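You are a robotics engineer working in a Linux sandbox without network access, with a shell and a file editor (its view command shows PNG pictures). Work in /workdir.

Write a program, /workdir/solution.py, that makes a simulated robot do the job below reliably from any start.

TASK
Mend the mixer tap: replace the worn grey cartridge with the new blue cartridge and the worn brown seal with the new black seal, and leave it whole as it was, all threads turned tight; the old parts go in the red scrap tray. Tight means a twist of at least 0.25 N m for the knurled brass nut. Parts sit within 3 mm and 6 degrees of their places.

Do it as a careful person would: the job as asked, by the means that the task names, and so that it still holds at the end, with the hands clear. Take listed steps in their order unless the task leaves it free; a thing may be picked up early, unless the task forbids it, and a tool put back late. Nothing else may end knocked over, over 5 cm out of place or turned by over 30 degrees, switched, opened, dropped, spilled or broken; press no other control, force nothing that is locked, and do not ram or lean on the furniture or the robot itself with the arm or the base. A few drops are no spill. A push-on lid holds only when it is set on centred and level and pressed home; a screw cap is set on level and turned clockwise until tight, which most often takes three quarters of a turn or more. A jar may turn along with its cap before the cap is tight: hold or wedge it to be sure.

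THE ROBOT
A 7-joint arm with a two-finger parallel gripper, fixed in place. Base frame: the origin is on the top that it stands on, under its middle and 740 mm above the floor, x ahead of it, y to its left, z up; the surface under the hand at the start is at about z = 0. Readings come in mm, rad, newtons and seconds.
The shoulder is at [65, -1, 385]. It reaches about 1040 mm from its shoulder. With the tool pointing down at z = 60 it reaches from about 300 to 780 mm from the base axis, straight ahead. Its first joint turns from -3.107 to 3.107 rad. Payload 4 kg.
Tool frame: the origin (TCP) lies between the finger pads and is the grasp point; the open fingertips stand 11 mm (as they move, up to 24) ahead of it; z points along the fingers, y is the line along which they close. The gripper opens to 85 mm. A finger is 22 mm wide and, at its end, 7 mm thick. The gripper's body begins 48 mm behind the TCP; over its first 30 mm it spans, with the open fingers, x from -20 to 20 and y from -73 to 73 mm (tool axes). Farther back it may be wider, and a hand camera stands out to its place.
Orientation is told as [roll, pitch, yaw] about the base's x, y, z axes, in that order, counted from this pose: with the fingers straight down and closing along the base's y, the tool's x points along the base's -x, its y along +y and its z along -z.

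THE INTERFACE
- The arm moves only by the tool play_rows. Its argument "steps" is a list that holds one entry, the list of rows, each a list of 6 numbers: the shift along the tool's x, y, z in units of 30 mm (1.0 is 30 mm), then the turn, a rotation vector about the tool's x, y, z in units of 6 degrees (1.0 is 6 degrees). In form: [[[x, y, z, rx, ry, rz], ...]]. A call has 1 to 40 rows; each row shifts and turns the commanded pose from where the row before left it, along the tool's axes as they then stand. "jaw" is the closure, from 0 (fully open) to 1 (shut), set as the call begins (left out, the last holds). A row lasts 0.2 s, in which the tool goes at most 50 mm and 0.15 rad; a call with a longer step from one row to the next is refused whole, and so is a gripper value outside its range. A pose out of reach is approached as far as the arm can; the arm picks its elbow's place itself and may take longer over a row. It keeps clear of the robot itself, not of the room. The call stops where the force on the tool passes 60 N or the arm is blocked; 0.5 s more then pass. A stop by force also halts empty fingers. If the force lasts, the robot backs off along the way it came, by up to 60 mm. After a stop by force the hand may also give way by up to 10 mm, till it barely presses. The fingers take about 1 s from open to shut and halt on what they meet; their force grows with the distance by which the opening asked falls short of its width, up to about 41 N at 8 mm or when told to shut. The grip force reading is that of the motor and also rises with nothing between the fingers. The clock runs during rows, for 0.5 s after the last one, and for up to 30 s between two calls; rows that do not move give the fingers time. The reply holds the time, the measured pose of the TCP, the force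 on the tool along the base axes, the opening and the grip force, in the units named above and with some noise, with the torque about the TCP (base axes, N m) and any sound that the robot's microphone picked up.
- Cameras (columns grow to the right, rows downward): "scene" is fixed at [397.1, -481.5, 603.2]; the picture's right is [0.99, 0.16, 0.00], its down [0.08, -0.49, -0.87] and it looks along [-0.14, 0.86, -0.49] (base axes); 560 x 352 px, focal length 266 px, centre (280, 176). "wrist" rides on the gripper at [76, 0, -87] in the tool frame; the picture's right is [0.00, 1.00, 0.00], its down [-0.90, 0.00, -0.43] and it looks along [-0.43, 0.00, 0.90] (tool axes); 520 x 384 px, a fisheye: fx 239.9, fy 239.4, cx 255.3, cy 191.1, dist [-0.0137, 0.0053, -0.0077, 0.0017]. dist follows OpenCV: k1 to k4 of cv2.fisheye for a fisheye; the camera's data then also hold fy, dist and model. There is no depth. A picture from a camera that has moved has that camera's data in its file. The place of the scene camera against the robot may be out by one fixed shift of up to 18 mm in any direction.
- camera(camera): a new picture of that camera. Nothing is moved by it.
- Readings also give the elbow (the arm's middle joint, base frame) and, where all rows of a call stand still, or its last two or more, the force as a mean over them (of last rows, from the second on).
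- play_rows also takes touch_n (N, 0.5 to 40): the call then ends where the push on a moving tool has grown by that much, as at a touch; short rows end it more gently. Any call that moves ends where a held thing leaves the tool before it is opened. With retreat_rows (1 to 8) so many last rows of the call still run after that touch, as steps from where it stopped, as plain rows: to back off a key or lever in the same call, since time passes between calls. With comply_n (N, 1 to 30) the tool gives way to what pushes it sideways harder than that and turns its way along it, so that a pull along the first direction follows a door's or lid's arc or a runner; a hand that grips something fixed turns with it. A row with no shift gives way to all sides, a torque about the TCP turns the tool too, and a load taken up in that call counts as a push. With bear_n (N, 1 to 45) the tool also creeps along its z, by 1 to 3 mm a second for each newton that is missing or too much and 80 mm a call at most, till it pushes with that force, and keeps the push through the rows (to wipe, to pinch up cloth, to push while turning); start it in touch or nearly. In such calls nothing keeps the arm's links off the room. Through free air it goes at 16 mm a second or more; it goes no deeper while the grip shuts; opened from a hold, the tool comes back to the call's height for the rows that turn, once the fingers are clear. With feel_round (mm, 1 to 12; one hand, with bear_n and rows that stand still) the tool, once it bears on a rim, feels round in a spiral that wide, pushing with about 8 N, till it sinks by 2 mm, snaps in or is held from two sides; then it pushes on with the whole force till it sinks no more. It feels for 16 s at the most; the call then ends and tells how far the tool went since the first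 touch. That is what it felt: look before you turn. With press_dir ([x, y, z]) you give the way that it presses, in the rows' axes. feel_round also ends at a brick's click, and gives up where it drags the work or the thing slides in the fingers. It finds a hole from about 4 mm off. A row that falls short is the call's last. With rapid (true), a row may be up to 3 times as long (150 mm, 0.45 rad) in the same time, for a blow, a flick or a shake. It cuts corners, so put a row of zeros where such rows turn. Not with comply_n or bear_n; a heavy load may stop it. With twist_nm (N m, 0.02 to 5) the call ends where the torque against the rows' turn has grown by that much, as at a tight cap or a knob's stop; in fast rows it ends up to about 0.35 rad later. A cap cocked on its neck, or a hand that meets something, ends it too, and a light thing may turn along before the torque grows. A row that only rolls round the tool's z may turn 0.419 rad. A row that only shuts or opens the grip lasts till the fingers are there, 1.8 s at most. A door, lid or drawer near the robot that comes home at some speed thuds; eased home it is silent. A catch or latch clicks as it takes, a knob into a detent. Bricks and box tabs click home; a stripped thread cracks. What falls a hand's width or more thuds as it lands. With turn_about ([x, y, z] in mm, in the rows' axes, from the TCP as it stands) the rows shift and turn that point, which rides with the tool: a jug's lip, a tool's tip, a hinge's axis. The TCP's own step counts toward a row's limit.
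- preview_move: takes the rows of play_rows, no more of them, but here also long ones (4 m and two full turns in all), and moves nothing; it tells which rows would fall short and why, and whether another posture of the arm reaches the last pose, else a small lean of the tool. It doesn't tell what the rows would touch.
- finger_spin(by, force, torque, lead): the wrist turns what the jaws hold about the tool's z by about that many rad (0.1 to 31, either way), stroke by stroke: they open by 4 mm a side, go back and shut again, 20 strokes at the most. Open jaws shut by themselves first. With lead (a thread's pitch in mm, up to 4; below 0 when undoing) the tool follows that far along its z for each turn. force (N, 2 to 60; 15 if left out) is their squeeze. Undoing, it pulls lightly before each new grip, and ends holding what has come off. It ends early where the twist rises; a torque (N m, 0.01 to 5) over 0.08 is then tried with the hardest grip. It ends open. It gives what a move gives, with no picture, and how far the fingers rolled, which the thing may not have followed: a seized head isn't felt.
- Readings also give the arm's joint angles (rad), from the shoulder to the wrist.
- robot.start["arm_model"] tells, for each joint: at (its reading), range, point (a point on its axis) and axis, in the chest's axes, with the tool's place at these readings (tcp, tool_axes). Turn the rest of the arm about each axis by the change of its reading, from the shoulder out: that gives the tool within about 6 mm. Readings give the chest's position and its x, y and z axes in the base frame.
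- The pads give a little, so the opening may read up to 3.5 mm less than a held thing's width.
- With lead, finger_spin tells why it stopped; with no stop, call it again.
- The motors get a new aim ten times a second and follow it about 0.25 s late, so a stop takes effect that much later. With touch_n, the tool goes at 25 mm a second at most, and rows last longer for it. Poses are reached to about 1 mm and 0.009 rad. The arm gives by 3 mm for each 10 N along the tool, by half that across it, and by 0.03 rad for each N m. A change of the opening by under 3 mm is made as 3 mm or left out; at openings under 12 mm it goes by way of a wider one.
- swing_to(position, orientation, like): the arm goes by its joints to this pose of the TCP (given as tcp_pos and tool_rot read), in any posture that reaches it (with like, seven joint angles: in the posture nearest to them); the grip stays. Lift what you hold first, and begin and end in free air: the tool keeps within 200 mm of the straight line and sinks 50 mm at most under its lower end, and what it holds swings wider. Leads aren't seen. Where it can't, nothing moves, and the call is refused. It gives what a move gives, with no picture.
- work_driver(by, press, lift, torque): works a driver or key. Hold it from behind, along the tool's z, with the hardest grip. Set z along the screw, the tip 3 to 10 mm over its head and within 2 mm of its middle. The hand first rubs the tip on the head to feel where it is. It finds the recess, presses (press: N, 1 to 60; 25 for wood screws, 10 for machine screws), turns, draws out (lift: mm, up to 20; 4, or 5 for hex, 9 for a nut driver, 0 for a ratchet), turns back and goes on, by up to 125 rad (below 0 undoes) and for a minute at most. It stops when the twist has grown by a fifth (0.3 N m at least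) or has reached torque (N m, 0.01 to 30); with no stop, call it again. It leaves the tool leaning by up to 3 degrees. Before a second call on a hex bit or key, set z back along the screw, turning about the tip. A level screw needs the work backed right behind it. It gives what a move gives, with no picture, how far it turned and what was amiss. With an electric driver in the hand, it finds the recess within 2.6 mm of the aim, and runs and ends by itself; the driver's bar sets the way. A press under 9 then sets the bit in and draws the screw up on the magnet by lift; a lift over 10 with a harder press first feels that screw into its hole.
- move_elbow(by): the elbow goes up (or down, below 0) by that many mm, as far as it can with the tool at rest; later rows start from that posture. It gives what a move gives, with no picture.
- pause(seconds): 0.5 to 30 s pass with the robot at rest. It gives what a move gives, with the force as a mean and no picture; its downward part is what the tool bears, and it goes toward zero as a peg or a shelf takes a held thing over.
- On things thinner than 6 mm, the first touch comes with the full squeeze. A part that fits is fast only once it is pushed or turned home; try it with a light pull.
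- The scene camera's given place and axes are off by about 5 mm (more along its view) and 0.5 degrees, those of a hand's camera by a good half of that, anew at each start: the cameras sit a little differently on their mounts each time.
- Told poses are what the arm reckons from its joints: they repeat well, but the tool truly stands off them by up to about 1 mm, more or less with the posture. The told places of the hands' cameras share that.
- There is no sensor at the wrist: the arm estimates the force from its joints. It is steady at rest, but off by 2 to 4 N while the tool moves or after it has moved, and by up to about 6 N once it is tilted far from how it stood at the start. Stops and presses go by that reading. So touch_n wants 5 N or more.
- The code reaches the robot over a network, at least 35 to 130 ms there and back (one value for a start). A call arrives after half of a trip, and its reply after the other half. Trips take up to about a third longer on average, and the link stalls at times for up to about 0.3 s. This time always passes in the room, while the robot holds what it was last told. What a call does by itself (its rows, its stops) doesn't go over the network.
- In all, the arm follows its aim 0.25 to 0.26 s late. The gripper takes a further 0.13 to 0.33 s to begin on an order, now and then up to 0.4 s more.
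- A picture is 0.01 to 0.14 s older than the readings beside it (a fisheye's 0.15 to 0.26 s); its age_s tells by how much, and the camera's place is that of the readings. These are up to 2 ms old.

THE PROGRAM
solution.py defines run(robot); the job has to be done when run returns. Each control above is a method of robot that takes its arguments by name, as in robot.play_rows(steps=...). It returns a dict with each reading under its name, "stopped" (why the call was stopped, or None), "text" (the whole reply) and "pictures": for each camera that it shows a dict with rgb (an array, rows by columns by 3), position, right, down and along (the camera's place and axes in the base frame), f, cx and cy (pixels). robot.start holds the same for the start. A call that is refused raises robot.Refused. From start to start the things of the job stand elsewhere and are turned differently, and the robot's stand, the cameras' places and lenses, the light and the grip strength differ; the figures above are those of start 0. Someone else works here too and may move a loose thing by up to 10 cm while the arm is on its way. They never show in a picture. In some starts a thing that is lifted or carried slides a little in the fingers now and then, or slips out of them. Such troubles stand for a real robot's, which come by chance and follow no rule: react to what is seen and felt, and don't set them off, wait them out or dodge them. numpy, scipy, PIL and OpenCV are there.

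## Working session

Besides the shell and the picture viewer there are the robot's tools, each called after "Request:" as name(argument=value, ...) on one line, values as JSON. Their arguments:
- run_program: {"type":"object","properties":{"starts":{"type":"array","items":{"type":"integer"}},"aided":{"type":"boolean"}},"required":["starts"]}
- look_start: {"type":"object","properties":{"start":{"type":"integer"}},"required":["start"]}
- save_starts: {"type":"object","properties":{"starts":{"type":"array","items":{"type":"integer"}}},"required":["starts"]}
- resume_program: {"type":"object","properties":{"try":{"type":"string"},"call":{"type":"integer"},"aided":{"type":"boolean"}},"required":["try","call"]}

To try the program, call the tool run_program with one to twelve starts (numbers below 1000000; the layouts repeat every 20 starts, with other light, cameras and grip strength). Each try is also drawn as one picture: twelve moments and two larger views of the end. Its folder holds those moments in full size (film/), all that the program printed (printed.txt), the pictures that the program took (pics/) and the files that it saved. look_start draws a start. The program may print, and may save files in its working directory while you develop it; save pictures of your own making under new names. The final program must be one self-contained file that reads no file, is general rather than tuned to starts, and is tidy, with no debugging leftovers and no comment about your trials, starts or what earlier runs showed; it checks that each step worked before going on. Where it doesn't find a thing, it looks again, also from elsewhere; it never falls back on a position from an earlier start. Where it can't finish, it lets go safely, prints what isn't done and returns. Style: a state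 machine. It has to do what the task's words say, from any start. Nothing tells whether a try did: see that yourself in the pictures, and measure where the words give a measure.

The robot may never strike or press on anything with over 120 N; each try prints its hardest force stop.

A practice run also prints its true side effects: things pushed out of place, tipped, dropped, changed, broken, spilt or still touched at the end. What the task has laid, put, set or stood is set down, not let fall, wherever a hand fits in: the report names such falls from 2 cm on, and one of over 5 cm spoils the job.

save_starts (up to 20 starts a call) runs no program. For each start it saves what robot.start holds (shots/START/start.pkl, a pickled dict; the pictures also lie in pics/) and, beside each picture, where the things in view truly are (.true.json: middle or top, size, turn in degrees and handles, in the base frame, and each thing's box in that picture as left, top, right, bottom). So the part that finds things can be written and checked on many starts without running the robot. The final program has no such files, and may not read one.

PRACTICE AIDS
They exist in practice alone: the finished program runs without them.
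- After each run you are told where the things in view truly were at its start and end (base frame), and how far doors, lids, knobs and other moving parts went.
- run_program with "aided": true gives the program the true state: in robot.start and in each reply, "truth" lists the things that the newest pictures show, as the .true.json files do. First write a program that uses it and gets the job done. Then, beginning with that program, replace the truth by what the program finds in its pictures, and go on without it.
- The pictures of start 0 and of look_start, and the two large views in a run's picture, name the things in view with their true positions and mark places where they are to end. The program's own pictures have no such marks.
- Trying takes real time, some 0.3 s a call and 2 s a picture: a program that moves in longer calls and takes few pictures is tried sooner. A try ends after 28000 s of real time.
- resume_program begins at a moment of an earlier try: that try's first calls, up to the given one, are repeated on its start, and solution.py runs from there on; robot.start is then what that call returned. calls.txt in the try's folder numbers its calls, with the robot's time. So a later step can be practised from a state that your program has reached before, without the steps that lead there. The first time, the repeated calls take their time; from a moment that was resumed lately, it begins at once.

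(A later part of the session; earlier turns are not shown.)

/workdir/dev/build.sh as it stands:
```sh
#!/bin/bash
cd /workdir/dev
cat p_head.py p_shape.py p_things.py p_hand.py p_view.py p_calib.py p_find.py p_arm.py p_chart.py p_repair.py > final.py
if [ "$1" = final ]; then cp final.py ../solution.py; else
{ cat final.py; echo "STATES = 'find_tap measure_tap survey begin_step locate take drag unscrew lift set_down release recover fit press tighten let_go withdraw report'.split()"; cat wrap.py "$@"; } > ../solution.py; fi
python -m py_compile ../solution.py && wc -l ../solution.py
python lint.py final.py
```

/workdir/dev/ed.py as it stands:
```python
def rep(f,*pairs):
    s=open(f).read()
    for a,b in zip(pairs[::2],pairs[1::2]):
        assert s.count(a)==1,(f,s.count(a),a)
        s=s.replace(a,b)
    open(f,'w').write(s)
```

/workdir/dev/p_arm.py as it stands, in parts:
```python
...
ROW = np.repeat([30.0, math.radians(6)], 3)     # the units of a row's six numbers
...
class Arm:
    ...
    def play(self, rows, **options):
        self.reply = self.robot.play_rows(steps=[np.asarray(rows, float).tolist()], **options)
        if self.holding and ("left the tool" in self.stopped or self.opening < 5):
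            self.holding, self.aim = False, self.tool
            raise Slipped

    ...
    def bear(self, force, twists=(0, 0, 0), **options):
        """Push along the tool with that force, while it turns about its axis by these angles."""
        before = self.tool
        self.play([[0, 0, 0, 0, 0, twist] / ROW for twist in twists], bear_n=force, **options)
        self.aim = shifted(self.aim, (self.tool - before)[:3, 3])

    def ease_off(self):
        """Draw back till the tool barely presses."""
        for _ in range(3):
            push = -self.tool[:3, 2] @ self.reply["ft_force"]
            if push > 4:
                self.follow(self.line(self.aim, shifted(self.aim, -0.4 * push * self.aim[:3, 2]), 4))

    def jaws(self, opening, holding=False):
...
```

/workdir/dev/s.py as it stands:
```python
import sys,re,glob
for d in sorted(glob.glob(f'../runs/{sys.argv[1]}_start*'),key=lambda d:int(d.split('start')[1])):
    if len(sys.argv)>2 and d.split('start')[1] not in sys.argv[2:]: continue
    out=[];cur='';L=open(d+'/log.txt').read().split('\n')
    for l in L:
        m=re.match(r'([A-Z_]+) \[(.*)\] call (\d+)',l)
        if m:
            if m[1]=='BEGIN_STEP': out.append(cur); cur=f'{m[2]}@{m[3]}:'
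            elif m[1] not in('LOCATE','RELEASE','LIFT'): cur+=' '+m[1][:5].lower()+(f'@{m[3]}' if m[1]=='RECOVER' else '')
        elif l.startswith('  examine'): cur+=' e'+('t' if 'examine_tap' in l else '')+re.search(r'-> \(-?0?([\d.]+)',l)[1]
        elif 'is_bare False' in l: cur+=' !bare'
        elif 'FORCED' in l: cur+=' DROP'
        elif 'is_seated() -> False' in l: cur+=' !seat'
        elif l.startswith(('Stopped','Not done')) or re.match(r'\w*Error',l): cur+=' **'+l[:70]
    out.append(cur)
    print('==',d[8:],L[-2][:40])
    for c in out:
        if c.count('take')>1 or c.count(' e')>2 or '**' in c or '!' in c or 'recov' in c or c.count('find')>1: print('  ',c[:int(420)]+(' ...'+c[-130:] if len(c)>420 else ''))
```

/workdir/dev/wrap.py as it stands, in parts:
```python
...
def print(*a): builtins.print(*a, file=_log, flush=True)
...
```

```bash
cd /workdir/dev; grep "^[A-Z]\|examine\|follow(\|choose_grip\|bear_n\|is_seated\|  T " ../runs/084_start424/log.txt | cut -c1-150
```

```text
LOCATE [new seal] call 289 t 647.8
    T [ -0.5  -0.7 105. ] tilt 11 yaw -145.0 [97.0, 112.0]
    T [ -0.5  -0.7 105. ] tilt 11 yaw -145.0 [97.0, 112.0]
  examine_tap(new seal) -> (0.36 <[  0.6   0.2 100. ] tilt 20 yaw 159>) p296 1.0s
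PRESS [new seal] call 296 t 653.0
    .302 play_ 8 {'bear_n': 30.0} t 662.7 [ -1.1   0.5 133.4] L0.4 F [0.9, 0.6, 0.0] Tz 0.13 w 23.9 q [-0.2  0.7  1.9] stopped in row 1: the held thin
    .303 play_ 8 {'bear_n': 45.0} t 665.4 [ -3.4   2.2 126.6] L0.7 F [-8.7, -4.9, 39.3] Tz 0.04 w 27.2 q [-0.2  0.7  1.9] 
LOCATE [new seal] call 308 t 671.9
    T [  1.7  -0.2 102. ] tilt 9 yaw -145.0 [95.0, 108.0]
    T [  1.7  -0.2 102. ] tilt 9 yaw -145.0 [95.0, 108.0]
  examine_tap(new seal) -> (0.41 <[ 1.8  1.2 95.7] tilt 9 yaw -173>) p315 1.0s
PRESS [new seal] call 315 t 677.1
    .321 play_ 8 {'bear_n': 30.0} t 688.7 [ -2.6   0.9 125.9] L0.5 F [-7.6, -2.2, 29.6] Tz 0.06 w 27.2 q [-0.2  0.7  1.9] 
    .322 play_ 8 {'bear_n': 45.0} t 691.0 [ -3.6   0.9 124.1] L0.8 F [-10.8, -2.5, 43.1] Tz 0.04 w 28.0 q [-0.2  0.7  1.9] 
LOCATE [new seal] call 327 t 697.7
    T [ 2.5  0.5 99. ] tilt 9 yaw -146.0 [92.0, 106.0]
    T [ 2.5  0.5 99. ] tilt 9 yaw -146.0 [92.0, 106.0]
  examine_tap(new seal) -> (0.37 <[ 2.2  0.7 95.1] tilt 5 yaw 134>) p334 1.0s
PRESS [new seal] call 334 t 704.3
    .340 play_ 8 {'bear_n': 30.0} t 716.4 [ -1.2   0.3 114.6] L0.4 F [-5.4, -2.1, 31.2] Tz 0.02 w 24.8 q [-0.2  0.7  1.8] 
LOCATE [new seal] call 344 t 722.1
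    T [ 0.4  1.3 87. ] tilt 0 yaw -146.0 [83.0, 91.0]
   L[is_seated] new seal 0.24 <[-0.1 -0.1 83.7] tilt 0 yaw 0>
  is_seated() -> True p348 0.1s
The new seal is fitted.
BEGIN_STEP [] call 348 t 725.1
WITHDRAW [] call 348 t 725.1
REPORT [] call 349 t 727.3
The tap is mended.
```

```bash
cd /workdir/dev; python - <<'E'
from ed import rep
rep('p_arm.py','''        self.play([[0, 0, 0, 0, 0, twist] / ROW for twist in twists], bear_n=force, **options)
''','''        for _ in range(3):
            self.play([[0, 0, 0, 0, 0, twist] / ROW for twist in twists], bear_n=force, **options)
            if "left the tool" not in self.stopped:
                break
''')
E
grep -h "bear_n.*the held thin" ../runs/07*/log.txt | cut -c1-170 | head;  ./build.sh hook_resume.py
```

```text
2092 ../solution.py
unused globals set()
unused attrs set()
long lines []
```

Request:
resume_program(try="075_start424", call=391, aided=true)

```text
start 424: the program ran to its end; ended at 680 s after 26 calls; force stops 0; side effects: none; picture: runs/085_start424/film.png
truly, at the start (base frame, mm): new blue cartridge middle [609.0, 398.0, 40.0], turned -137.0 degrees; new black seal middle [652.0, 437.0, 8.0], turned -137.0 degrees; chrome shroud middle [526.0, 194.0, 87.0], turned -131.0 degrees; mixer handle middle [503.0, 215.0, 119.0], turned -131.0 degrees; red scrap tray top [386.0, 65.0, 4.0], turned -131.0 degrees; red scrap tray middle [386.0, 65.0, 8.0], turned -131.0 degrees; tap leaflet middle [759.0, 108.0, 133.0], turned -142.0 degrees
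truly, at the end (base frame, mm): new blue cartridge middle [527.0, 195.0, 89.0], turned -131.0 degrees; new black seal middle [527.0, 194.0, 87.0], turned -146.0 degrees; pressure ring middle [489.0, 489.0, 4.0], turned -163.0 degrees; chrome shroud middle [355.0, 210.0, 19.0], turned -131.0 degrees; mixer handle middle [503.0, 320.0, 13.0], turned 19.0 degrees; knurled brass nut middle [479.0, 418.0, 16.0], turned -162.0 degrees; worn grey cartridge middle [366.0, 55.0, 40.0], turned -131.0 degrees; worn brown seal middle [411.0, 70.0, 8.0], turned -132.0 degrees; red scrap tray top [386.0, 65.0, 4.0], turned -131.0 degrees; tap leaflet middle [759.0, 108.0, 133.0], turned -142.0 degrees; spares tray middle [611.0, 314.0, 8.0], turned -131.0 degrees; red scrap tray middle [386.0, 65.0, 8.0], turned -131.0 degrees
left 0
```

```bash
cd /workdir/dev; grep "^[A-Z]\|examine\|follow(\|choose_grip\|bear_n\|is_seated" ../runs/085_start424/log.txt | cut -c1-150; ./build.sh
```

```text
LOCATE [new seal] call 289 t 647.8
  examine_tap(new seal) -> (0.36 <[  0.6   0.2 100. ] tilt 20 yaw 159>) p296 1.1s
PRESS [new seal] call 296 t 653.0
    .303 play_ 8 {'bear_n': 30.0} t 666.4 [ -1.7   1.5 127.6] L0.2 F [-3.0, -3.7, 25.0] Tz 0.04 w 25.2 q [-0.2  0.7  1.9] 
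    .304 play_ 8 {'bear_n': 45.0} t 668.6 [ -2.    1.8 114. ] L0.2 F [-7.8, -3.7, 45.2] Tz 0.09 w 26.5 q [-0.2  0.7  1.9] 
LOCATE [new seal] call 308 t 674.4
   L[is_seated] new seal 0.21 <[-0.1  0.1 83.7] tilt 0 yaw -0>
  is_seated() -> True p312 0.1s
The new seal is fitted.
BEGIN_STEP [] call 312 t 677.3
WITHDRAW [] call 312 t 677.3
REPORT [] call 313 t 679.5
The tap is mended.
2075 ../solution.py
unused globals set()
unused attrs set()
long lines []
```

```bash
cd /workdir/dev; ./build.sh final; cp final.py final_086.py
```

```text
1991 ../solution.py
unused globals set()
unused attrs set()
long lines []
```

Request:
run_program(starts=[500,501,502,503,504,505,506,507,508,509])

```text
start 500: the program ran to its end; ended at 758 s after 506 calls; force stops 0; side effects: none; picture: runs/086_start500/film.png
truly, at the start (base frame, mm): new blue cartridge middle [293.0, 247.0, 40.0], turned 29.0 degrees; new black seal middle [242.0, 219.0, 8.0], turned 29.0 degrees; chrome shroud middle [327.0, 449.0, 87.0], turned 41.0 degrees; mixer handle middle [348.0, 425.0, 119.0], turned 41.0 degrees; red scrap tray top [485.0, 557.0, 4.0], turned 41.0 degrees; tap leaflet middle [233.0, 643.0, 133.0], turned 26.0 degrees
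truly, at the end (base frame, mm): chrome shroud middle [328.0, 449.0, 87.0], turned 40.0 degrees; mixer handle middle [348.0, 425.0, 119.0], turned 41.0 degrees; worn grey cartridge middle [505.0, 564.0, 40.0], turned 41.0 degrees; worn brown seal middle [457.0, 557.0, 8.0], turned 41.0 degrees; red scrap tray top [485.0, 558.0, 4.0], turned 41.0 degrees; red scrap tray middle [485.0, 558.0, 8.0], turned 41.0 degrees; tap leaflet middle [233.0, 643.0, 133.0], turned 26.0 degrees
The handle is set aside.
The shroud is set aside.
The nut is set aside.
The pressure ring is set aside.
The worn seal is in the scrap tray.
The worn cartridge is in the scrap tray.
The new cartridge is fitted.
The new seal is fitted.
The pressure ring is fitted.
The nut is fitted.
The shroud is fitted.
The handle is fitted.
The worn seal is in the scrap tray.
The worn cartridge is in the scrap tray.
The tap is mended.

start 501: the program ran to its end; ended at 744 s after 503 calls; force stops 0; side effects: none; picture: runs/086_start501/film.png
truly, at the start (base frame, mm): new blue cartridge middle [362.0, 241.0, 40.0], turned -6.0 degrees; new black seal middle [304.0, 247.0, 8.0], turned -6.0 degrees; chrome shroud middle [502.0, 285.0, 87.0], turned 2.0 degrees; mixer handle middle [503.0, 254.0, 119.0], turned 2.0 degrees; red scrap tray top [693.0, 271.0, 4.0], turned 2.0 degrees
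truly, at the end (base frame, mm): chrome shroud middle [503.0, 285.0, 87.0], turned 2.0 degrees; mixer handle middle [504.0, 254.0, 119.0], turned 1.0 degrees; worn grey cartridge middle [713.0, 260.0, 40.0], turned 0.0 degrees; worn brown seal middle [674.0, 282.0, 8.0], turned -8.0 degrees; red scrap tray top [694.0, 271.0, 4.0], turned 2.0 degrees; red scrap tray middle [694.0, 271.0, 8.0], turned 2.0 degrees
The handle is set aside.
The shroud is set aside.
The nut is set aside.
The pressure ring is set aside.
The worn seal is in the scrap tray.
The worn cartridge is in the scrap tray.
The new cartridge is fitted.
The new seal is fitted.
The pressure ring is fitted.
The nut is fitted.
The shroud is fitted.
The handle is fitted.
The worn seal is in the scrap tray.
The worn cartridge is in the scrap tray.
The tap is mended.

start 502: the program ran to its end; ended at 824 s after 538 calls; force stops 0; side effects: none; picture: runs/086_start502/film.png
truly, at the start (base frame, mm): new blue cartridge middle [382.0, -116.0, 40.0], turned -40.0 degrees; new black seal middle [337.0, -79.0, 8.0], turned -40.0 degrees; chrome shroud middle [571.0, -110.0, 87.0], turned -39.0 degrees; mixer handle middle [551.0, -135.0, 119.0], turned -39.0 degrees; red scrap tray top [706.0, -246.0, 4.0], turned -39.0 degrees; tap leaflet middle [661.0, 61.0, 133.0], turned -47.0 degrees; spares tray middle [359.0, -97.0, 8.0], turned -40.0 degrees; basin mixer box middle [354.0, 400.0, 30.0], turned -36.0 degrees
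truly, at the end (base frame, mm): chrome shroud middle [571.0, -111.0, 87.0], turned -39.0 degrees; mixer handle middle [552.0, -135.0, 118.0], turned -39.0 degrees; worn grey cartridge middle [713.0, -268.0, 40.0], turned -39.0 degrees; worn brown seal middle [700.0, -224.0, 8.0], turned -38.0 degrees; red scrap tray top [706.0, -246.0, 4.0], turned -39.0 degrees; red scrap tray middle [706.0, -246.0, 8.0], turned -39.0 degrees; tap leaflet middle [661.0, 61.0, 133.0], turned -47.0 degrees
The handle is set aside.
The shroud is set aside.
The nut has slipped out of the fingers.
The nut is set aside.
The pressure ring is set aside.
The worn seal is in the scrap tray.
The worn cartridge is in the scrap tray.
The new cartridge is fitted.
The new seal is fitted.
The pressure ring is fitted.
The nut is fitted.
The shroud is fitted.
The handle is fitted.
The worn seal is in the scrap tray.
The worn cartridge is in the scrap tray.
The tap is mended.

start 503: the program ran to its end; ended at 710 s after 510 calls; force stops 1, the hardest at 60 N; side effects: none; picture: runs/086_start503/film.png
truly, at the start (base frame, mm): new blue cartridge middle [314.0, 263.0, 40.0], turned -15.0 degrees; new black seal middle [258.0, 278.0, 8.0], turned -15.0 degrees; chrome shroud middle [487.0, 213.0, 87.0], turned -7.0 degrees; mixer handle middle [483.0, 181.0, 119.0], turned -7.0 degrees; red scrap tray top [673.0, 171.0, 4.0], turned -7.0 degrees
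truly, at the end (base frame, mm): chrome shroud middle [487.0, 212.0, 87.0], turned 0.0 degrees; mixer handle middle [483.0, 182.0, 119.0], turned -5.0 degrees; worn grey cartridge middle [692.0, 168.0, 40.0], turned -8.0 degrees; worn brown seal middle [652.0, 188.0, 8.0], turned -9.0 degrees; red scrap tray top [674.0, 171.0, 4.0], turned -7.0 degrees; red scrap tray middle [674.0, 171.0, 8.0], turned -7.0 degrees; tap leaflet middle [513.0, 449.0, 133.0], turned 0.0 degrees
The handle is set aside.
The shroud is set aside.
The nut is set aside.
The pressure ring is set aside.
The worn seal is in the scrap tray.
The worn cartridge is in the scrap tray.
The new cartridge is fitted.
The new seal is fitted.
The pressure ring is fitted.
The nut is fitted.
The shroud is fitted.
The handle is fitted.
The worn seal is in the scrap tray.
The worn cartridge is in the scrap tray.
The tap is mended.

start 504: the program ran to its end; ended at 809 s after 536 calls; force stops 0; side effects: none; picture: runs/086_start504/film.png
truly, at the start (base frame, mm): new blue cartridge middle [609.0, 398.0, 40.0], turned -137.0 degrees; new black seal middle [652.0, 437.0, 8.0], turned -137.0 degrees; chrome shroud middle [526.0, 194.0, 87.0], turned -131.0 degrees; mixer handle middle [503.0, 215.0, 119.0], turned -131.0 degrees; red scrap tray top [386.0, 65.0, 4.0], turned -131.0 degrees; red scrap tray middle [386.0, 65.0, 8.0], turned -131.0 degrees
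truly, at the end (base frame, mm): chrome shroud middle [526.0, 194.0, 87.0], turned -129.0 degrees; mixer handle middle [503.0, 215.0, 119.0], turned -132.0 degrees; worn grey cartridge middle [375.0, 17.0, 40.0], turned -131.0 degrees; worn brown seal middle [406.0, 95.0, 8.0], turned 137.0 degrees; red scrap tray top [386.0, 65.0, 4.0], turned -132.0 degrees; red scrap tray middle [386.0, 65.0, 8.0], turned -132.0 degrees
The handle is set aside.
The shroud is set aside.
The nut is set aside.
The pressure ring is set aside.
The worn seal is in the scrap tray.
The worn cartridge is in the scrap tray.
The new cartridge is fitted.
The new seal is fitted.
The pressure ring is fitted.
The nut is fitted.
The shroud is fitted.
The handle is fitted.
The worn seal is in the scrap tray.
The worn cartridge is in the scrap tray.
The tap is mended.

start 505: the program ran to its end; ended at 788 s after 534 calls; force stops 0; side effects: none; picture: runs/086_start505/film.png
truly, at the start (base frame, mm): new blue cartridge middle [386.0, 47.0, 40.0], turned -29.0 degrees; new black seal middle [336.0, 75.0, 8.0], turned -29.0 degrees; chrome shroud middle [506.0, 216.0, 87.0], turned 7.0 degrees; mixer handle middle [510.0, 185.0, 119.0], turned 7.0 degrees; red scrap tray top [697.0, 219.0, 4.0], turned 7.0 degrees; spares tray middle [360.0, 62.0, 8.0], turned -29.0 degrees
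truly, at the end (base frame, mm): chrome shroud middle [507.0, 217.0, 87.0], turned 7.0 degrees; mixer handle middle [510.0, 185.0, 119.0], turned 7.0 degrees; worn grey cartridge middle [658.0, 205.0, 40.0], turned 6.0 degrees; worn brown seal middle [696.0, 234.0, 8.0], turned 168.0 degrees; red scrap tray top [697.0, 219.0, 4.0], turned 7.0 degrees; red scrap tray middle [697.0, 219.0, 8.0], turned 7.0 degrees; tap leaflet middle [543.0, 445.0, 133.0], turned 9.0 degrees
The handle is set aside.
The shroud is set aside.
The nut is set aside.
The pressure ring is set aside.
The worn seal has slipped out of the fingers.
The worn seal is in the scrap tray.
The worn cartridge is in the scrap tray.
The new cartridge is fitted.
The new seal is fitted.
The pressure ring is fitted.
The nut is fitted.
The shroud is fitted.
The handle is fitted.
The worn seal is in the scrap tray.
The worn cartridge is in the scrap tray.
The tap is mended.

start 506: the program ran to its end; ended at 736 s after 513 calls; force stops 0; side effects: none; picture: runs/086_start506/film.png
truly, at the start (base frame, mm): new blue cartridge middle [426.0, 22.0, 40.0], turned -30.0 degrees; new black seal middle [376.0, 51.0, 8.0], turned -30.0 degrees; chrome shroud middle [540.0, 164.0, 87.0], turned -4.0 degrees; mixer handle middle [538.0, 132.0, 119.0], turned -4.0 degrees; red scrap tray top [728.0, 131.0, 4.0], turned -4.0 degrees; spares tray middle [400.0, 37.0, 8.0], turned -30.0 degrees
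truly, at the end (base frame, mm): chrome shroud middle [540.0, 164.0, 87.0], turned -4.0 degrees; mixer handle middle [537.0, 133.0, 118.0], turned -5.0 degrees; worn grey cartridge middle [745.0, 121.0, 40.0], turned -4.0 degrees; worn brown seal middle [704.0, 148.0, 8.0], turned -4.0 degrees; red scrap tray top [729.0, 131.0, 4.0], turned -4.0 degrees; red scrap tray middle [729.0, 131.0, 8.0], turned -4.0 degrees
The handle is set aside.
The shroud is set aside.
The nut is set aside.
The pressure ring is set aside.
The worn seal is in the scrap tray.
The worn cartridge is in the scrap tray.
The new cartridge is fitted.
The new seal is fitted.
The pressure ring is fitted.
The nut is fitted.
The shroud is fitted.
The handle is fitted.
The worn seal is in the scrap tray.
The worn cartridge is in the scrap tray.
The tap is mended.

start 507: the program ran to its end; ended at 783 s after 518 calls; force stops 0; side effects: none; picture: runs/086_start507/film.png
truly, at the start (base frame, mm): new blue cartridge middle [318.0, 236.0, 40.0], turned -13.0 degrees; new black seal middle [262.0, 249.0, 8.0], turned -13.0 degrees; chrome shroud middle [514.0, 246.0, 87.0], turned -4.0 degrees; mixer handle middle [512.0, 215.0, 119.0], turned -4.0 degrees; red scrap tray top [702.0, 214.0, 4.0], turned -4.0 degrees
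truly, at the end (base frame, mm): chrome shroud middle [515.0, 247.0, 87.0], turned -4.0 degrees; mixer handle middle [512.0, 215.0, 119.0], turned -4.0 degrees; worn grey cartridge middle [723.0, 200.0, 40.0], turned -6.0 degrees; worn brown seal middle [682.0, 225.0, 8.0], turned -11.0 degrees; red scrap tray top [704.0, 214.0, 4.0], turned -4.0 degrees; red scrap tray middle [704.0, 214.0, 8.0], turned -4.0 degrees
The handle is set aside.
The shroud is set aside.
The nut is set aside.
The pressure ring is set aside.
The worn seal is in the scrap tray.
The worn cartridge is in the scrap tray.
The new cartridge is fitted.
The new seal is fitted.
The pressure ring is fitted.
The nut is fitted.
The shroud is fitted.
The handle is fitted.
The worn seal is in the scrap tray.
The worn cartridge is in the scrap tray.
The tap is mended.

start 508: the program ran to its end; ended at 801 s after 535 calls; force stops 0; side effects: none; picture: runs/086_start508/film.png
truly, at the start (base frame, mm): new blue cartridge middle [302.0, 243.0, 40.0], turned 9.0 degrees; new black seal middle [245.0, 234.0, 8.0], turned 9.0 degrees; chrome shroud middle [352.0, 434.0, 87.0], turned 39.0 degrees; mixer handle middle [372.0, 410.0, 119.0], turned 39.0 degrees; red scrap tray top [512.0, 539.0, 4.0], turned 39.0 degrees
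truly, at the end (base frame, mm): chrome shroud middle [352.0, 435.0, 87.0], turned 34.0 degrees; mixer handle middle [372.0, 410.0, 119.0], turned 38.0 degrees; worn grey cartridge middle [533.0, 545.0, 40.0], turned 67.0 degrees; worn brown seal middle [487.0, 524.0, 8.0], turned -148.0 degrees; red scrap tray top [512.0, 539.0, 4.0], turned 39.0 degrees; red scrap tray middle [512.0, 539.0, 8.0], turned 39.0 degrees
The handle is set aside.
The shroud is set aside.
The nut is set aside.
The pressure ring is set aside.
The worn seal has slipped out of the fingers.
The worn seal is in the scrap tray.
The worn cartridge is in the scrap tray.
The new cartridge is fitted.
The new seal is fitted.
The pressure ring is fitted.
The nut is fitted.
The shroud is fitted.
The handle is fitted.
The worn seal is in the scrap tray.
The worn cartridge is in the scrap tray.
The tap is mended.

start 509: the program ran to its end; ended at 772 s after 522 calls; force stops 0; side effects: none; picture: runs/086_start509/film.png
truly, at the start (base frame, mm): new blue cartridge middle [132.0, 354.0, 40.0], turned 9.0 degrees; new black seal middle [75.0, 345.0, 8.0], turned 9.0 degrees; chrome shroud middle [204.0, 538.0, 87.0], turned 42.0 degrees; mixer handle middle [226.0, 515.0, 119.0], turned 42.0 degrees; red scrap tray top [358.0, 651.0, 4.0], turned 42.0 degrees; spares tray middle [102.0, 349.0, 8.0], turned 9.0 degrees; tap leaflet middle [69.0, 727.0, 133.0], turned 56.0 degrees; basin mixer box middle [-333.0, 400.0, 30.0], turned 45.0 degrees
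truly, at the end (base frame, mm): chrome shroud middle [204.0, 537.0, 87.0], turned 35.0 degrees; mixer handle middle [226.0, 515.0, 119.0], turned 42.0 degrees; worn grey cartridge middle [360.0, 621.0, 40.0], turned 41.0 degrees; worn brown seal middle [352.0, 659.0, 8.0], turned 42.0 degrees; red scrap tray top [358.0, 652.0, 4.0], turned 42.0 degrees; red scrap tray middle [358.0, 652.0, 8.0], turned 42.0 degrees; tap leaflet middle [69.0, 727.0, 133.0], turned 56.0 degrees
The handle is set aside.
The shroud is set aside.
The nut is set aside.
The pressure ring is set aside.
The worn seal is in the scrap tray.
The worn cartridge is in the scrap tray.
The new cartridge is fitted.
The new seal is fitted.
The pressure ring is fitted.
The nut is fitted.
The shroud is fitted.
The handle is fitted.
The worn seal is in the scrap tray.
The worn cartridge is in the scrap tray.
The tap is mended.
```

```bash
cd /workdir/runs/086_start503; ls; ls pics | wc -l; head -3 calls.txt; grep -n -v "play_rows$\|camera$\|swing_to$" calls.txt | head -20
```

```text
calls.txt
film
film.png
pics
printed.txt
solution.py
150
1 1.2 s play_rows
2 2.2 s play_rows
3 3.0 s play_rows
20:20 27.1 s move_elbow
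30:30 38.2 s move_elbow
35:35 44.8 s move_elbow
155:155 233.6 s move_elbow
```

View /workdir/runs/086_start503/film.png

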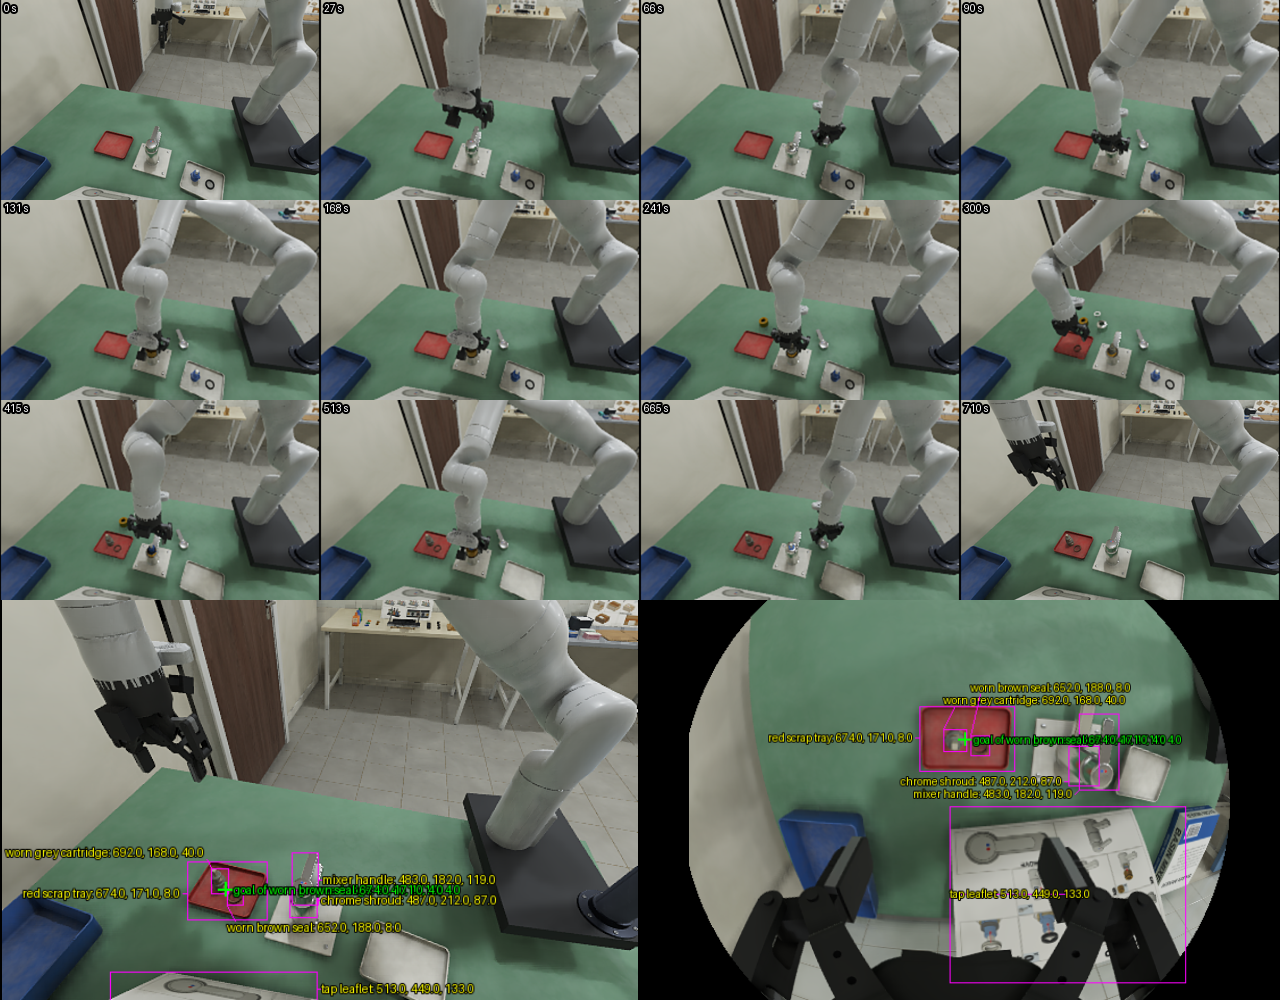

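```bash
cd /workdir/dev; ./build.sh
```

```text
2075 ../solution.py
unused globals set()
unused attrs set()
long lines []
```

Request:
run_program(starts=[503,510,511,512,513,514,515,516,517,518,519])

```text
start 503: the program ran to its end; ended at 746 s after 524 calls; force stops 0; side effects: none; picture: runs/087_start503/film.png
truly, at the start (base frame, mm): new blue cartridge middle [314.0, 263.0, 40.0], turned -15.0 degrees; new black seal middle [258.0, 278.0, 8.0], turned -15.0 degrees; chrome shroud middle [487.0, 213.0, 87.0], turned -7.0 degrees; mixer handle middle [483.0, 181.0, 119.0], turned -7.0 degrees; red scrap tray top [673.0, 171.0, 4.0], turned -7.0 degrees
truly, at the end (base frame, mm): chrome shroud middle [486.0, 212.0, 87.0], turned 36.0 degrees; mixer handle middle [482.0, 182.0, 119.0], turned -9.0 degrees; worn grey cartridge middle [695.0, 181.0, 40.0], turned -7.0 degrees; worn brown seal middle [651.0, 187.0, 8.0], turned -10.0 degrees; red scrap tray top [674.0, 171.0, 4.0], turned -7.0 degrees; red scrap tray middle [674.0, 171.0, 8.0], turned -7.0 degrees; tap leaflet middle [513.0, 449.0, 133.0], turned 0.0 degrees
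left 0

start 510: the program ran to its end; ended at 747 s after 502 calls; force stops 0; side effects: none; picture: runs/087_start510/film.png
truly, at the start (base frame, mm): new blue cartridge middle [412.0, 22.0, 40.0], turned -19.0 degrees; new black seal middle [357.0, 41.0, 8.0], turned -19.0 degrees; chrome shroud middle [554.0, 164.0, 87.0], turned -6.0 degrees; mixer handle middle [551.0, 132.0, 119.0], turned -6.0 degrees; red scrap tray top [741.0, 124.0, 4.0], turned -6.0 degrees; tap leaflet middle [543.0, 415.0, 133.0], turned -17.0 degrees; basin mixer box middle [94.0, 473.0, 30.0], turned -3.0 degrees
truly, at the end (base frame, mm): chrome shroud middle [554.0, 164.0, 87.0], turned -6.0 degrees; mixer handle middle [550.0, 133.0, 118.0], turned -6.0 degrees; worn grey cartridge middle [761.0, 126.0, 40.0], turned -7.0 degrees; worn brown seal middle [719.0, 139.0, 8.0], turned -1.0 degrees; red scrap tray top [741.0, 124.0, 4.0], turned -6.0 degrees; red scrap tray middle [741.0, 124.0, 8.0], turned -6.0 degrees; tap leaflet middle [543.0, 415.0, 133.0], turned -17.0 degrees
left 0

start 511: the program ran to its end; ended at 741 s after 502 calls; force stops 0; side effects: none; picture: runs/087_start511/film.png
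truly, at the start (base frame, mm): new blue cartridge middle [397.0, 165.0, 40.0], turned 24.0 degrees; new black seal middle [344.0, 141.0, 8.0], turned 24.0 degrees; chrome shroud middle [522.0, 253.0, 87.0], turned 0.0 degrees; mixer handle middle [523.0, 222.0, 119.0], turned 0.0 degrees; red scrap tray top [713.0, 234.0, 4.0], turned 0.0 degrees; basin mixer box middle [31.0, 510.0, 30.0], turned 3.0 degrees; tap leaflet middle [431.0, 508.0, 133.0], turned 18.0 degrees
truly, at the end (base frame, mm): chrome shroud middle [523.0, 253.0, 87.0], turned 0.0 degrees; mixer handle middle [523.0, 222.0, 119.0], turned 1.0 degrees; worn grey cartridge middle [723.0, 227.0, 40.0], turned 0.0 degrees; worn brown seal middle [682.0, 251.0, 8.0], turned -2.0 degrees; red scrap tray top [714.0, 235.0, 4.0], turned 1.0 degrees; red scrap tray middle [714.0, 235.0, 8.0], turned 1.0 degrees
left 0

start 512: the program ran to its end; ended at 756 s after 511 calls; force stops 0; side effects: none; picture: runs/087_start512/film.png
truly, at the start (base frame, mm): new blue cartridge middle [302.0, 248.0, 40.0], turned 27.0 degrees; new black seal middle [250.0, 222.0, 8.0], turned 27.0 degrees; chrome shroud middle [486.0, 328.0, 87.0], turned 5.0 degrees; mixer handle middle [489.0, 297.0, 119.0], turned 5.0 degrees; red scrap tray top [677.0, 326.0, 4.0], turned 5.0 degrees; spares tray middle [275.0, 235.0, 8.0], turned 27.0 degrees; red scrap tray middle [677.0, 326.0, 8.0], turned 5.0 degrees
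truly, at the end (base frame, mm): chrome shroud middle [486.0, 328.0, 87.0], turned 6.0 degrees; mixer handle middle [489.0, 297.0, 119.0], turned 6.0 degrees; worn grey cartridge middle [700.0, 320.0, 40.0], turned 4.0 degrees; worn brown seal middle [653.0, 340.0, 8.0], turned 2.0 degrees; red scrap tray top [678.0, 326.0, 4.0], turned 5.0 degrees; red scrap tray middle [678.0, 326.0, 8.0], turned 5.0 degrees
left 0

start 513: the program ran to its end; ended at 764 s after 526 calls; force stops 0; side effects: none; picture: runs/087_start513/film.png
truly, at the start (base frame, mm): new blue cartridge middle [406.0, 114.0, 40.0], turned -20.0 degrees; new black seal middle [351.0, 134.0, 8.0], turned -20.0 degrees; chrome shroud middle [502.0, 279.0, 87.0], turned 1.0 degrees; mixer handle middle [503.0, 248.0, 119.0], turned 1.0 degrees; red scrap tray top [692.0, 263.0, 4.0], turned 1.0 degrees; spares tray middle [378.0, 124.0, 8.0], turned -20.0 degrees; red scrap tray middle [692.0, 263.0, 8.0], turned 1.0 degrees
truly, at the end (base frame, mm): chrome shroud middle [503.0, 279.0, 87.0], turned 6.0 degrees; mixer handle middle [503.0, 248.0, 119.0], turned 1.0 degrees; worn grey cartridge middle [713.0, 256.0, 40.0], turned 1.0 degrees; worn brown seal middle [672.0, 279.0, 8.0], turned 0.0 degrees; red scrap tray top [692.0, 264.0, 4.0], turned 1.0 degrees; red scrap tray middle [692.0, 264.0, 8.0], turned 1.0 degrees
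left 0

start 514: the program ran to its end; ended at 737 s after 509 calls; force stops 0; side effects: none; picture: runs/087_start514/film.png
truly, at the start (base frame, mm): new blue cartridge middle [264.0, 291.0, 40.0], turned -9.0 degrees; new black seal middle [206.0, 300.0, 8.0], turned -9.0 degrees; chrome shroud middle [438.0, 278.0, 87.0], turned 6.0 degrees; mixer handle middle [441.0, 247.0, 119.0], turned 6.0 degrees; red scrap tray top [629.0, 278.0, 4.0], turned 6.0 degrees
truly, at the end (base frame, mm): chrome shroud middle [438.0, 277.0, 87.0], turned 6.0 degrees; mixer handle middle [441.0, 247.0, 119.0], turned 6.0 degrees; worn grey cartridge middle [649.0, 270.0, 40.0], turned 5.0 degrees; worn brown seal middle [607.0, 292.0, 8.0], turned 4.0 degrees; red scrap tray top [631.0, 279.0, 4.0], turned 6.0 degrees; red scrap tray middle [631.0, 279.0, 8.0], turned 6.0 degrees; tap leaflet middle [526.0, 555.0, 133.0], turned 3.0 degrees
left 0

start 515: the program ran to its end; ended at 752 s after 522 calls; force stops 0; side effects: none; picture: runs/087_start515/film.png
truly, at the start (base frame, mm): new blue cartridge middle [170.0, -235.0, 40.0], turned -69.0 degrees; new black seal middle [150.0, -181.0, 8.0], turned -69.0 degrees; chrome shroud middle [401.0, -294.0, 87.0], turned -51.0 degrees; mixer handle middle [376.0, -313.0, 119.0], turned -51.0 degrees; red scrap tray top [504.0, -454.0, 4.0], turned -51.0 degrees; tap leaflet middle [509.0, -138.0, 133.0], turned -55.0 degrees
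truly, at the end (base frame, mm): chrome shroud middle [401.0, -294.0, 87.0], turned -51.0 degrees; mixer handle middle [376.0, -313.0, 119.0], turned -51.0 degrees; worn grey cartridge middle [527.0, -463.0, 40.0], turned -53.0 degrees; worn brown seal middle [499.0, -426.0, 8.0], turned -57.0 degrees; red scrap tray top [505.0, -455.0, 4.0], turned -51.0 degrees; red scrap tray middle [505.0, -455.0, 8.0], turned -51.0 degrees; tap leaflet middle [509.0, -138.0, 133.0], turned -55.0 degrees
left 0

start 516: the program ran to its end; ended at 770 s after 512 calls; force stops 0; side effects: none; picture: runs/087_start516/film.png
truly, at the start (base frame, mm): new blue cartridge middle [401.0, -51.0, 40.0], turned -28.0 degrees; new black seal middle [350.0, -23.0, 8.0], turned -28.0 degrees; chrome shroud middle [562.0, -149.0, 87.0], turned -39.0 degrees; mixer handle middle [543.0, -173.0, 119.0], turned -39.0 degrees; red scrap tray top [698.0, -283.0, 4.0], turned -39.0 degrees; spares tray middle [375.0, -37.0, 8.0], turned -28.0 degrees; tap leaflet middle [784.0, -34.0, 133.0], turned -22.0 degrees; red scrap tray middle [698.0, -283.0, 8.0], turned -39.0 degrees
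truly, at the end (base frame, mm): chrome shroud middle [562.0, -148.0, 87.0], turned -38.0 degrees; mixer handle middle [543.0, -173.0, 119.0], turned -38.0 degrees; worn grey cartridge middle [710.0, -301.0, 40.0], turned -40.0 degrees; worn brown seal middle [692.0, -259.0, 8.0], turned -43.0 degrees; red scrap tray top [699.0, -283.0, 4.0], turned -38.0 degrees; red scrap tray middle [699.0, -283.0, 8.0], turned -38.0 degrees; tap leaflet middle [784.0, -34.0, 133.0], turned -22.0 degrees
left 0

start 517: the program ran to its end; ended at 773 s after 518 calls; force stops 0; side effects: none; picture: runs/087_start517/film.png
truly, at the start (base frame, mm): new blue cartridge middle [303.0, 184.0, 40.0], turned 2.0 degrees; new black seal middle [245.0, 181.0, 8.0], turned 2.0 degrees; chrome shroud middle [491.0, 217.0, 87.0], turned -4.0 degrees; mixer handle middle [489.0, 185.0, 119.0], turned -4.0 degrees; red scrap tray top [679.0, 184.0, 4.0], turned -4.0 degrees
truly, at the end (base frame, mm): chrome shroud middle [491.0, 216.0, 87.0], turned -4.0 degrees; mixer handle middle [490.0, 186.0, 119.0], turned -3.0 degrees; worn grey cartridge middle [709.0, 193.0, 40.0], turned -4.0 degrees; worn brown seal middle [662.0, 194.0, 8.0], turned -6.0 degrees; red scrap tray top [680.0, 184.0, 4.0], turned -4.0 degrees; red scrap tray middle [680.0, 184.0, 8.0], turned -4.0 degrees
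left 0

start 518: the program ran to its end; ended at 795 s after 536 calls; force stops 0; side effects: none; picture: runs/087_start518/film.png
truly, at the start (base frame, mm): new blue cartridge middle [352.0, 211.0, 40.0], turned 39.0 degrees; new black seal middle [307.0, 174.0, 8.0], turned 39.0 degrees; chrome shroud middle [526.0, 240.0, 87.0], turned 0.0 degrees; mixer handle middle [526.0, 209.0, 119.0], turned 0.0 degrees; red scrap tray top [716.0, 220.0, 4.0], turned 0.0 degrees
truly, at the end (base frame, mm): chrome shroud middle [527.0, 240.0, 87.0], turned 0.0 degrees; mixer handle middle [526.0, 209.0, 119.0], turned 0.0 degrees; worn grey cartridge middle [738.0, 209.0, 40.0], turned -1.0 degrees; worn brown seal middle [698.0, 232.0, 8.0], turned 0.0 degrees; red scrap tray top [717.0, 220.0, 4.0], turned 0.0 degrees; red scrap tray middle [717.0, 220.0, 8.0], turned 0.0 degrees
left 0

start 519: the program ran to its end; ended at 757 s after 511 calls; force stops 0; side effects: none; picture: runs/087_start519/film.png
truly, at the start (base frame, mm): new blue cartridge middle [371.0, 67.0, 40.0], turned 1.0 degrees; new black seal middle [313.0, 66.0, 8.0], turned 1.0 degrees; chrome shroud middle [549.0, 80.0, 87.0], turned -7.0 degrees; mixer handle middle [545.0, 49.0, 119.0], turned -7.0 degrees; red scrap tray top [735.0, 37.0, 4.0], turned -7.0 degrees
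truly, at the end (base frame, mm): chrome shroud middle [549.0, 80.0, 87.0], turned -7.0 degrees; mixer handle middle [545.0, 49.0, 119.0], turned -7.0 degrees; worn grey cartridge middle [726.0, 27.0, 40.0], turned -8.0 degrees; worn brown seal middle [775.0, 29.0, 8.0], turned 81.0 degrees; red scrap tray top [736.0, 37.0, 4.0], turned -7.0 degrees; red scrap tray middle [736.0, 37.0, 8.0], turned -7.0 degrees; tap leaflet middle [599.0, 319.0, 133.0], turned -7.0 degrees
left 0
```

```bash
cd /workdir/dev; ./build.sh final >/dev/null; python s.py 087 | cut -c1-220; grep -B6 -A3 FORCESTOP ../runs/087*/log.txt | cut -c1-230 | head -40
```

```text
== 087_start503 The tap is mended.
   shroud@418: e.31 take fit recov@434 e.39 take fit press
== 087_start510 The tap is mended.
== 087_start511 The tap is mended.
== 087_start512 The tap is mended.
== 087_start513 The tap is mended.
   new seal@271: e.63 take recov@285 e.64 take fit press
== 087_start514 The tap is mended.
== 087_start515 The tap is mended.
   new seal@270: e.60 take set_d e.59 take fit press
== 087_start516 The tap is mended.
== 087_start517 The tap is mended.
== 087_start518 The tap is mended.
== 087_start519 The tap is mended.
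   worn seal@177: take set_d !bare e.43
   worn cartridge@207: take set_d !bare e.31
```

```bash
cd /workdir; cat > solution.py <<'E'
def run(robot):
    r = robot.pause(seconds=0.5)
    print([l for l in r['text'].split('\n') if l.startswith(('stops', 'tcp_pos', 'width'))], robot.start.get('stopped'))
E
python - <<'E'
import re,difflib
def seq(d):
    L=[l.split() for l in open(f'/workdir/runs/{d}/calls.txt')]
    t=[float(l[1]) for l in L]
    return [(l[3][0], round(b-a,1)) for l,a,b in zip(L,[0]+t,t)]
a=seq('086_start503')
for i in range(0,len(a),30): print(i+1,' '.join('C' if k=='c' else (k if k!='p' else '')+f'{d:.1f}' for k,d in a[i:i+30]))
E
grep "^[A-Z_]* \[" runs/087_start503/log.txt | grep -v BEGIN | sed 's/ \[.*\] call /@/; s/ t .*//' | tr '\n' ' '
```

```text
1 1.2 1.0 0.8 C 3.8 0.8 C 6.6 0.8 C 1.5 s0.8 0.8 C 3.0 s1.1 0.7 C 3.0 m1.0 1.2 s1.8 1.2 0.7 C 1.2 0.7 C 2.9 m1.2
31 s1.6 0.7 C 3.0 m1.2 s1.4 0.8 C 4.6 0.7 0.8 C 1.6 1.0 2.2 2.2 1.8 0.7 3.4 0.8 C 1.7 2.3 1.2 1.3 1.4 1.4 0.7 C 1.2
61 0.7 C 4.0 1.5 0.8 C 1.4 1.0 2.5 1.9 1.7 1.8 3.2 0.8 C 1.9 2.6 1.3 1.4 1.3 1.2 0.8 C 1.2 0.8 C 2.0 2.0 0.7 C
91 1.6 1.0 2.1 0.8 1.8 1.2 0.7 1.9 2.9 1.2 2.9 1.8 3.0 1.1 2.9 0.8 1.8 2.9 1.2 2.9 1.8 2.9 1.2 2.9 0.7 1.9 2.9 1.1 2.9 1.9
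121 2.9 1.3 2.9 1.9 2.9 1.3 2.9 1.9 2.9 1.1 2.9 0.8 1.8 3.0 1.2 2.9 1.7 1.2 4.2 0.8 C 1.9 2.4 1.4 1.3 1.3 1.2 0.8 C 1.3
151 0.7 C 2.0 2.1 m1.2 s1.8 0.7 C 1.5 1.0 2.1 1.4 1.7 1.2 4.6 0.7 C 1.8 2.5 1.2 1.1 1.4 1.4 0.7 C 1.3 0.7 C 1.4 2.4
181 0.8 C 1.5 1.0 2.3 0.8 1.3 1.8 1.7 0.8 1.3 2.0 3.5 0.8 C 1.9 2.6 1.3 1.2 1.5 1.4 0.8 C 1.2 0.8 C 1.5 2.0 0.7 C
211 1.8 0.9 2.8 1.4 1.7 1.1 3.6 0.7 C 1.8 2.9 1.1 1.5 1.6 1.2 0.7 C 1.2 0.7 C 2.4 3.1 0.8 C 1.4 0.7 C 3.5 1.2 0.8
241 0.7 0.8 C 2.9 1.3 0.8 C 3.8 0.7 C 0.8 0.8 0.7 0.8 3.3 0.8 1.3 1.4 1.3 1.8 0.7 2.2 0.9 0.8 0.8 C 0.9 2.8 0.7 C
271 1.4 0.7 C 2.3 1.0 0.8 C 2.5 1.5 0.8 C 4.9 0.8 C 0.9 4.1 0.8 1.1 1.4 1.1 3.2 1.4 0.8 0.7 1.8 1.5 0.8 0.8 C 0.9
301 2.0 0.7 C 1.3 0.7 C 2.5 0.8 s1.5 0.7 C 2.4 1.6 0.8 C 5.3 0.7 C 0.8 0.8 0.7 0.8 3.5 0.8 1.3 1.2 1.1 0.8 2.9 0.7
331 1.8 1.3 0.8 s1.4 0.8 C 0.8 2.2 0.8 C 1.2 0.8 C 2.7 1.0 0.7 C 2.5 1.8 0.8 C 5.2 0.7 C 0.8 0.7 4.8 0.7 1.6 3.1
361 0.7 0.8 1.8 3.0 1.2 3.1 0.7 1.9 2.9 1.3 3.0 0.7 1.9 3.7 1.2 3.1 0.7 1.9 3.3 1.2 2.9 0.8 0.7 1.9 3.2 1.1 2.3 0.8 1.8 4.0
391 1.1 1.0 2.1 3.8 1.1 3.0 0.8 1.8 2.9 1.4 2.8 0.8 1.8 3.2 1.1 2.9 0.7 1.9 1.0 1.2 0.7 0.8 0.7 1.9 0.9 1.3 5.2 1.3 0.8 2.6
421 0.8 1.7 1.4 0.7 s1.2 0.7 C 0.8 1.7 0.8 C 1.1 0.8 C 2.6 0.9 0.8 C 2.7 1.9 0.7 C 4.0 0.8 C 0.9 0.7 0.8 0.7 5.2
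451 1.7 1.6 1.3 0.8 2.4 0.7 1.6 1.3 0.8 0.8 C 0.9 1.6 0.7 C 1.2 0.7 C 6.6 1.6 0.7 0.8 C 2.5 1.9 0.7 C 4.3 0.7 C
481 0.8 0.8 0.8 2.5 0.8 1.3 1.2 1.5 1.8 0.8 2.1 1.0 0.7 0.8 C 0.9 2.0 0.8 C 1.4 0.7 C 1.8 1.4 0.7 C 1.9 1.5 C 4.3
FIND_TAP@0 MEASURE_TAP@10 SURVEY@38 LOCATE@38 TAKE@42 LIFT@46 SET_DOWN@48 RELEASE@53 LOCATE@55 LOCATE@62 TAKE@66 LIFT@70 SET_DOWN@72 RELEASE@77 LOCATE@79 LOCATE@86 TAKE@90 UNSCREW@94 LIFT@135 SET_DOWN@137 RELEASE@142 LOCATE@144 LOCATE@151 TAKE@157 LIFT@161 SET_DOWN@163 RELEASE@168 LOCATE@170 LOCATE@177 TAKE@181 LIFT@186 SET_DOWN@191 RELEASE@196 LOCATE@198 LOCATE@205 TAKE@209 LIFT@213 SET_DOWN@215 RELEASE@220 LOCATE@222 LOCATE@229 TAKE@236 LIFT@242 FIT@244 PRESS@251 LOCATE@258 LOCATE@261 TAKE@268 LIFT@275 FIT@277 PRESS@286 LOCATE@295 LOCATE@298 TAKE@305 LIFT@312 FIT@314 PRESS@319 LOCATE@326 LOCATE@329 TAKE@336 LIFT@343 FIT@345 TIGHTEN@354 PRESS@407 LOCATE@414 LOCATE@418 TAKE@425 LIFT@431 FIT@433 RECOVER@434 LOCATE@437 TAKE@447 LIFT@455 FIT@457 PRESS@466 LOCATE@473 LOCATE@476 TAKE@483 LIFT@490 FIT@492 PRESS@497 LOCATE@505 LOCATE@509 LOCATE@516 WITHDRAW@523 REPORT@524 
```

Request:
resume_program(try="086_start503", call=240)

```text
start 503: the program ran to its end; ended at 345 s after 1 calls; force stops 0; side effects: none; picture: runs/088_start503/film.png
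truly, at the start (base frame, mm): new blue cartridge middle [314.0, 263.0, 40.0], turned -15.0 degrees; new black seal middle [258.0, 278.0, 8.0], turned -15.0 degrees; chrome shroud middle [487.0, 213.0, 87.0], turned -7.0 degrees; mixer handle middle [483.0, 181.0, 119.0], turned -7.0 degrees; red scrap tray top [673.0, 171.0, 4.0], turned -7.0 degrees
truly, at the end (base frame, mm): new blue cartridge middle [314.0, 263.0, 40.0], turned -15.0 degrees; new black seal middle [258.0, 278.0, 8.0], turned -15.0 degrees; pressure ring middle [618.0, -25.0, 4.0], turned -6.0 degrees; chrome shroud middle [568.0, 62.0, 19.0], turned -1.0 degrees; mixer handle middle [373.0, 106.0, 13.0], turned 23.0 degrees; knurled brass nut middle [668.0, 49.0, 16.0], turned 0.0 degrees; worn grey cartridge middle [692.0, 168.0, 40.0], turned -8.0 degrees; worn brown seal middle [652.0, 188.0, 8.0], turned -9.0 degrees; red scrap tray top [674.0, 171.0, 4.0], turned -7.0 degrees; spares tray middle [285.0, 271.0, 8.0], turned -15.0 degrees; tap leaflet middle [513.0, 449.0, 133.0], turned 0.0 degrees; red scrap tray middle [674.0, 171.0, 8.0], turned -7.0 degrees; basin mixer box middle [30.0, 528.0, 30.0], turned -4.0 degrees
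['tcp_pos: [313.1, 262.8, 112.5]', 'width: 36.4'] None
```

Request:
resume_program(try="086_start503", call=387)

```text
start 503: the program ran to its end; ended at 548 s after 1 calls; force stops 0; side effects: none; picture: runs/089_start503/film.png
truly, at the start (base frame, mm): new blue cartridge middle [314.0, 263.0, 40.0], turned -15.0 degrees; new black seal middle [258.0, 278.0, 8.0], turned -15.0 degrees; chrome shroud middle [487.0, 213.0, 87.0], turned -7.0 degrees; mixer handle middle [483.0, 181.0, 119.0], turned -7.0 degrees; red scrap tray top [673.0, 171.0, 4.0], turned -7.0 degrees
truly, at the end (base frame, mm): new blue cartridge middle [487.0, 213.0, 89.0], turned -4.0 degrees; new black seal middle [258.0, 278.0, 8.0], turned -15.0 degrees; chrome shroud middle [568.0, 62.0, 19.0], turned -1.0 degrees; mixer handle middle [373.0, 106.0, 13.0], turned 23.0 degrees; knurled brass nut middle [487.0, 213.0, 87.0], turned -178.0 degrees; worn grey cartridge middle [692.0, 168.0, 40.0], turned -8.0 degrees; worn brown seal middle [652.0, 188.0, 8.0], turned -9.0 degrees; red scrap tray top [674.0, 171.0, 4.0], turned -7.0 degrees; red scrap tray middle [674.0, 171.0, 8.0], turned -7.0 degrees; tap leaflet middle [513.0, 449.0, 133.0], turned 0.0 degrees; spares tray middle [285.0, 271.0, 8.0], turned -15.0 degrees
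['tcp_pos: [486.3, 213.1, 104.9]', 'width: 59.1'] None
```

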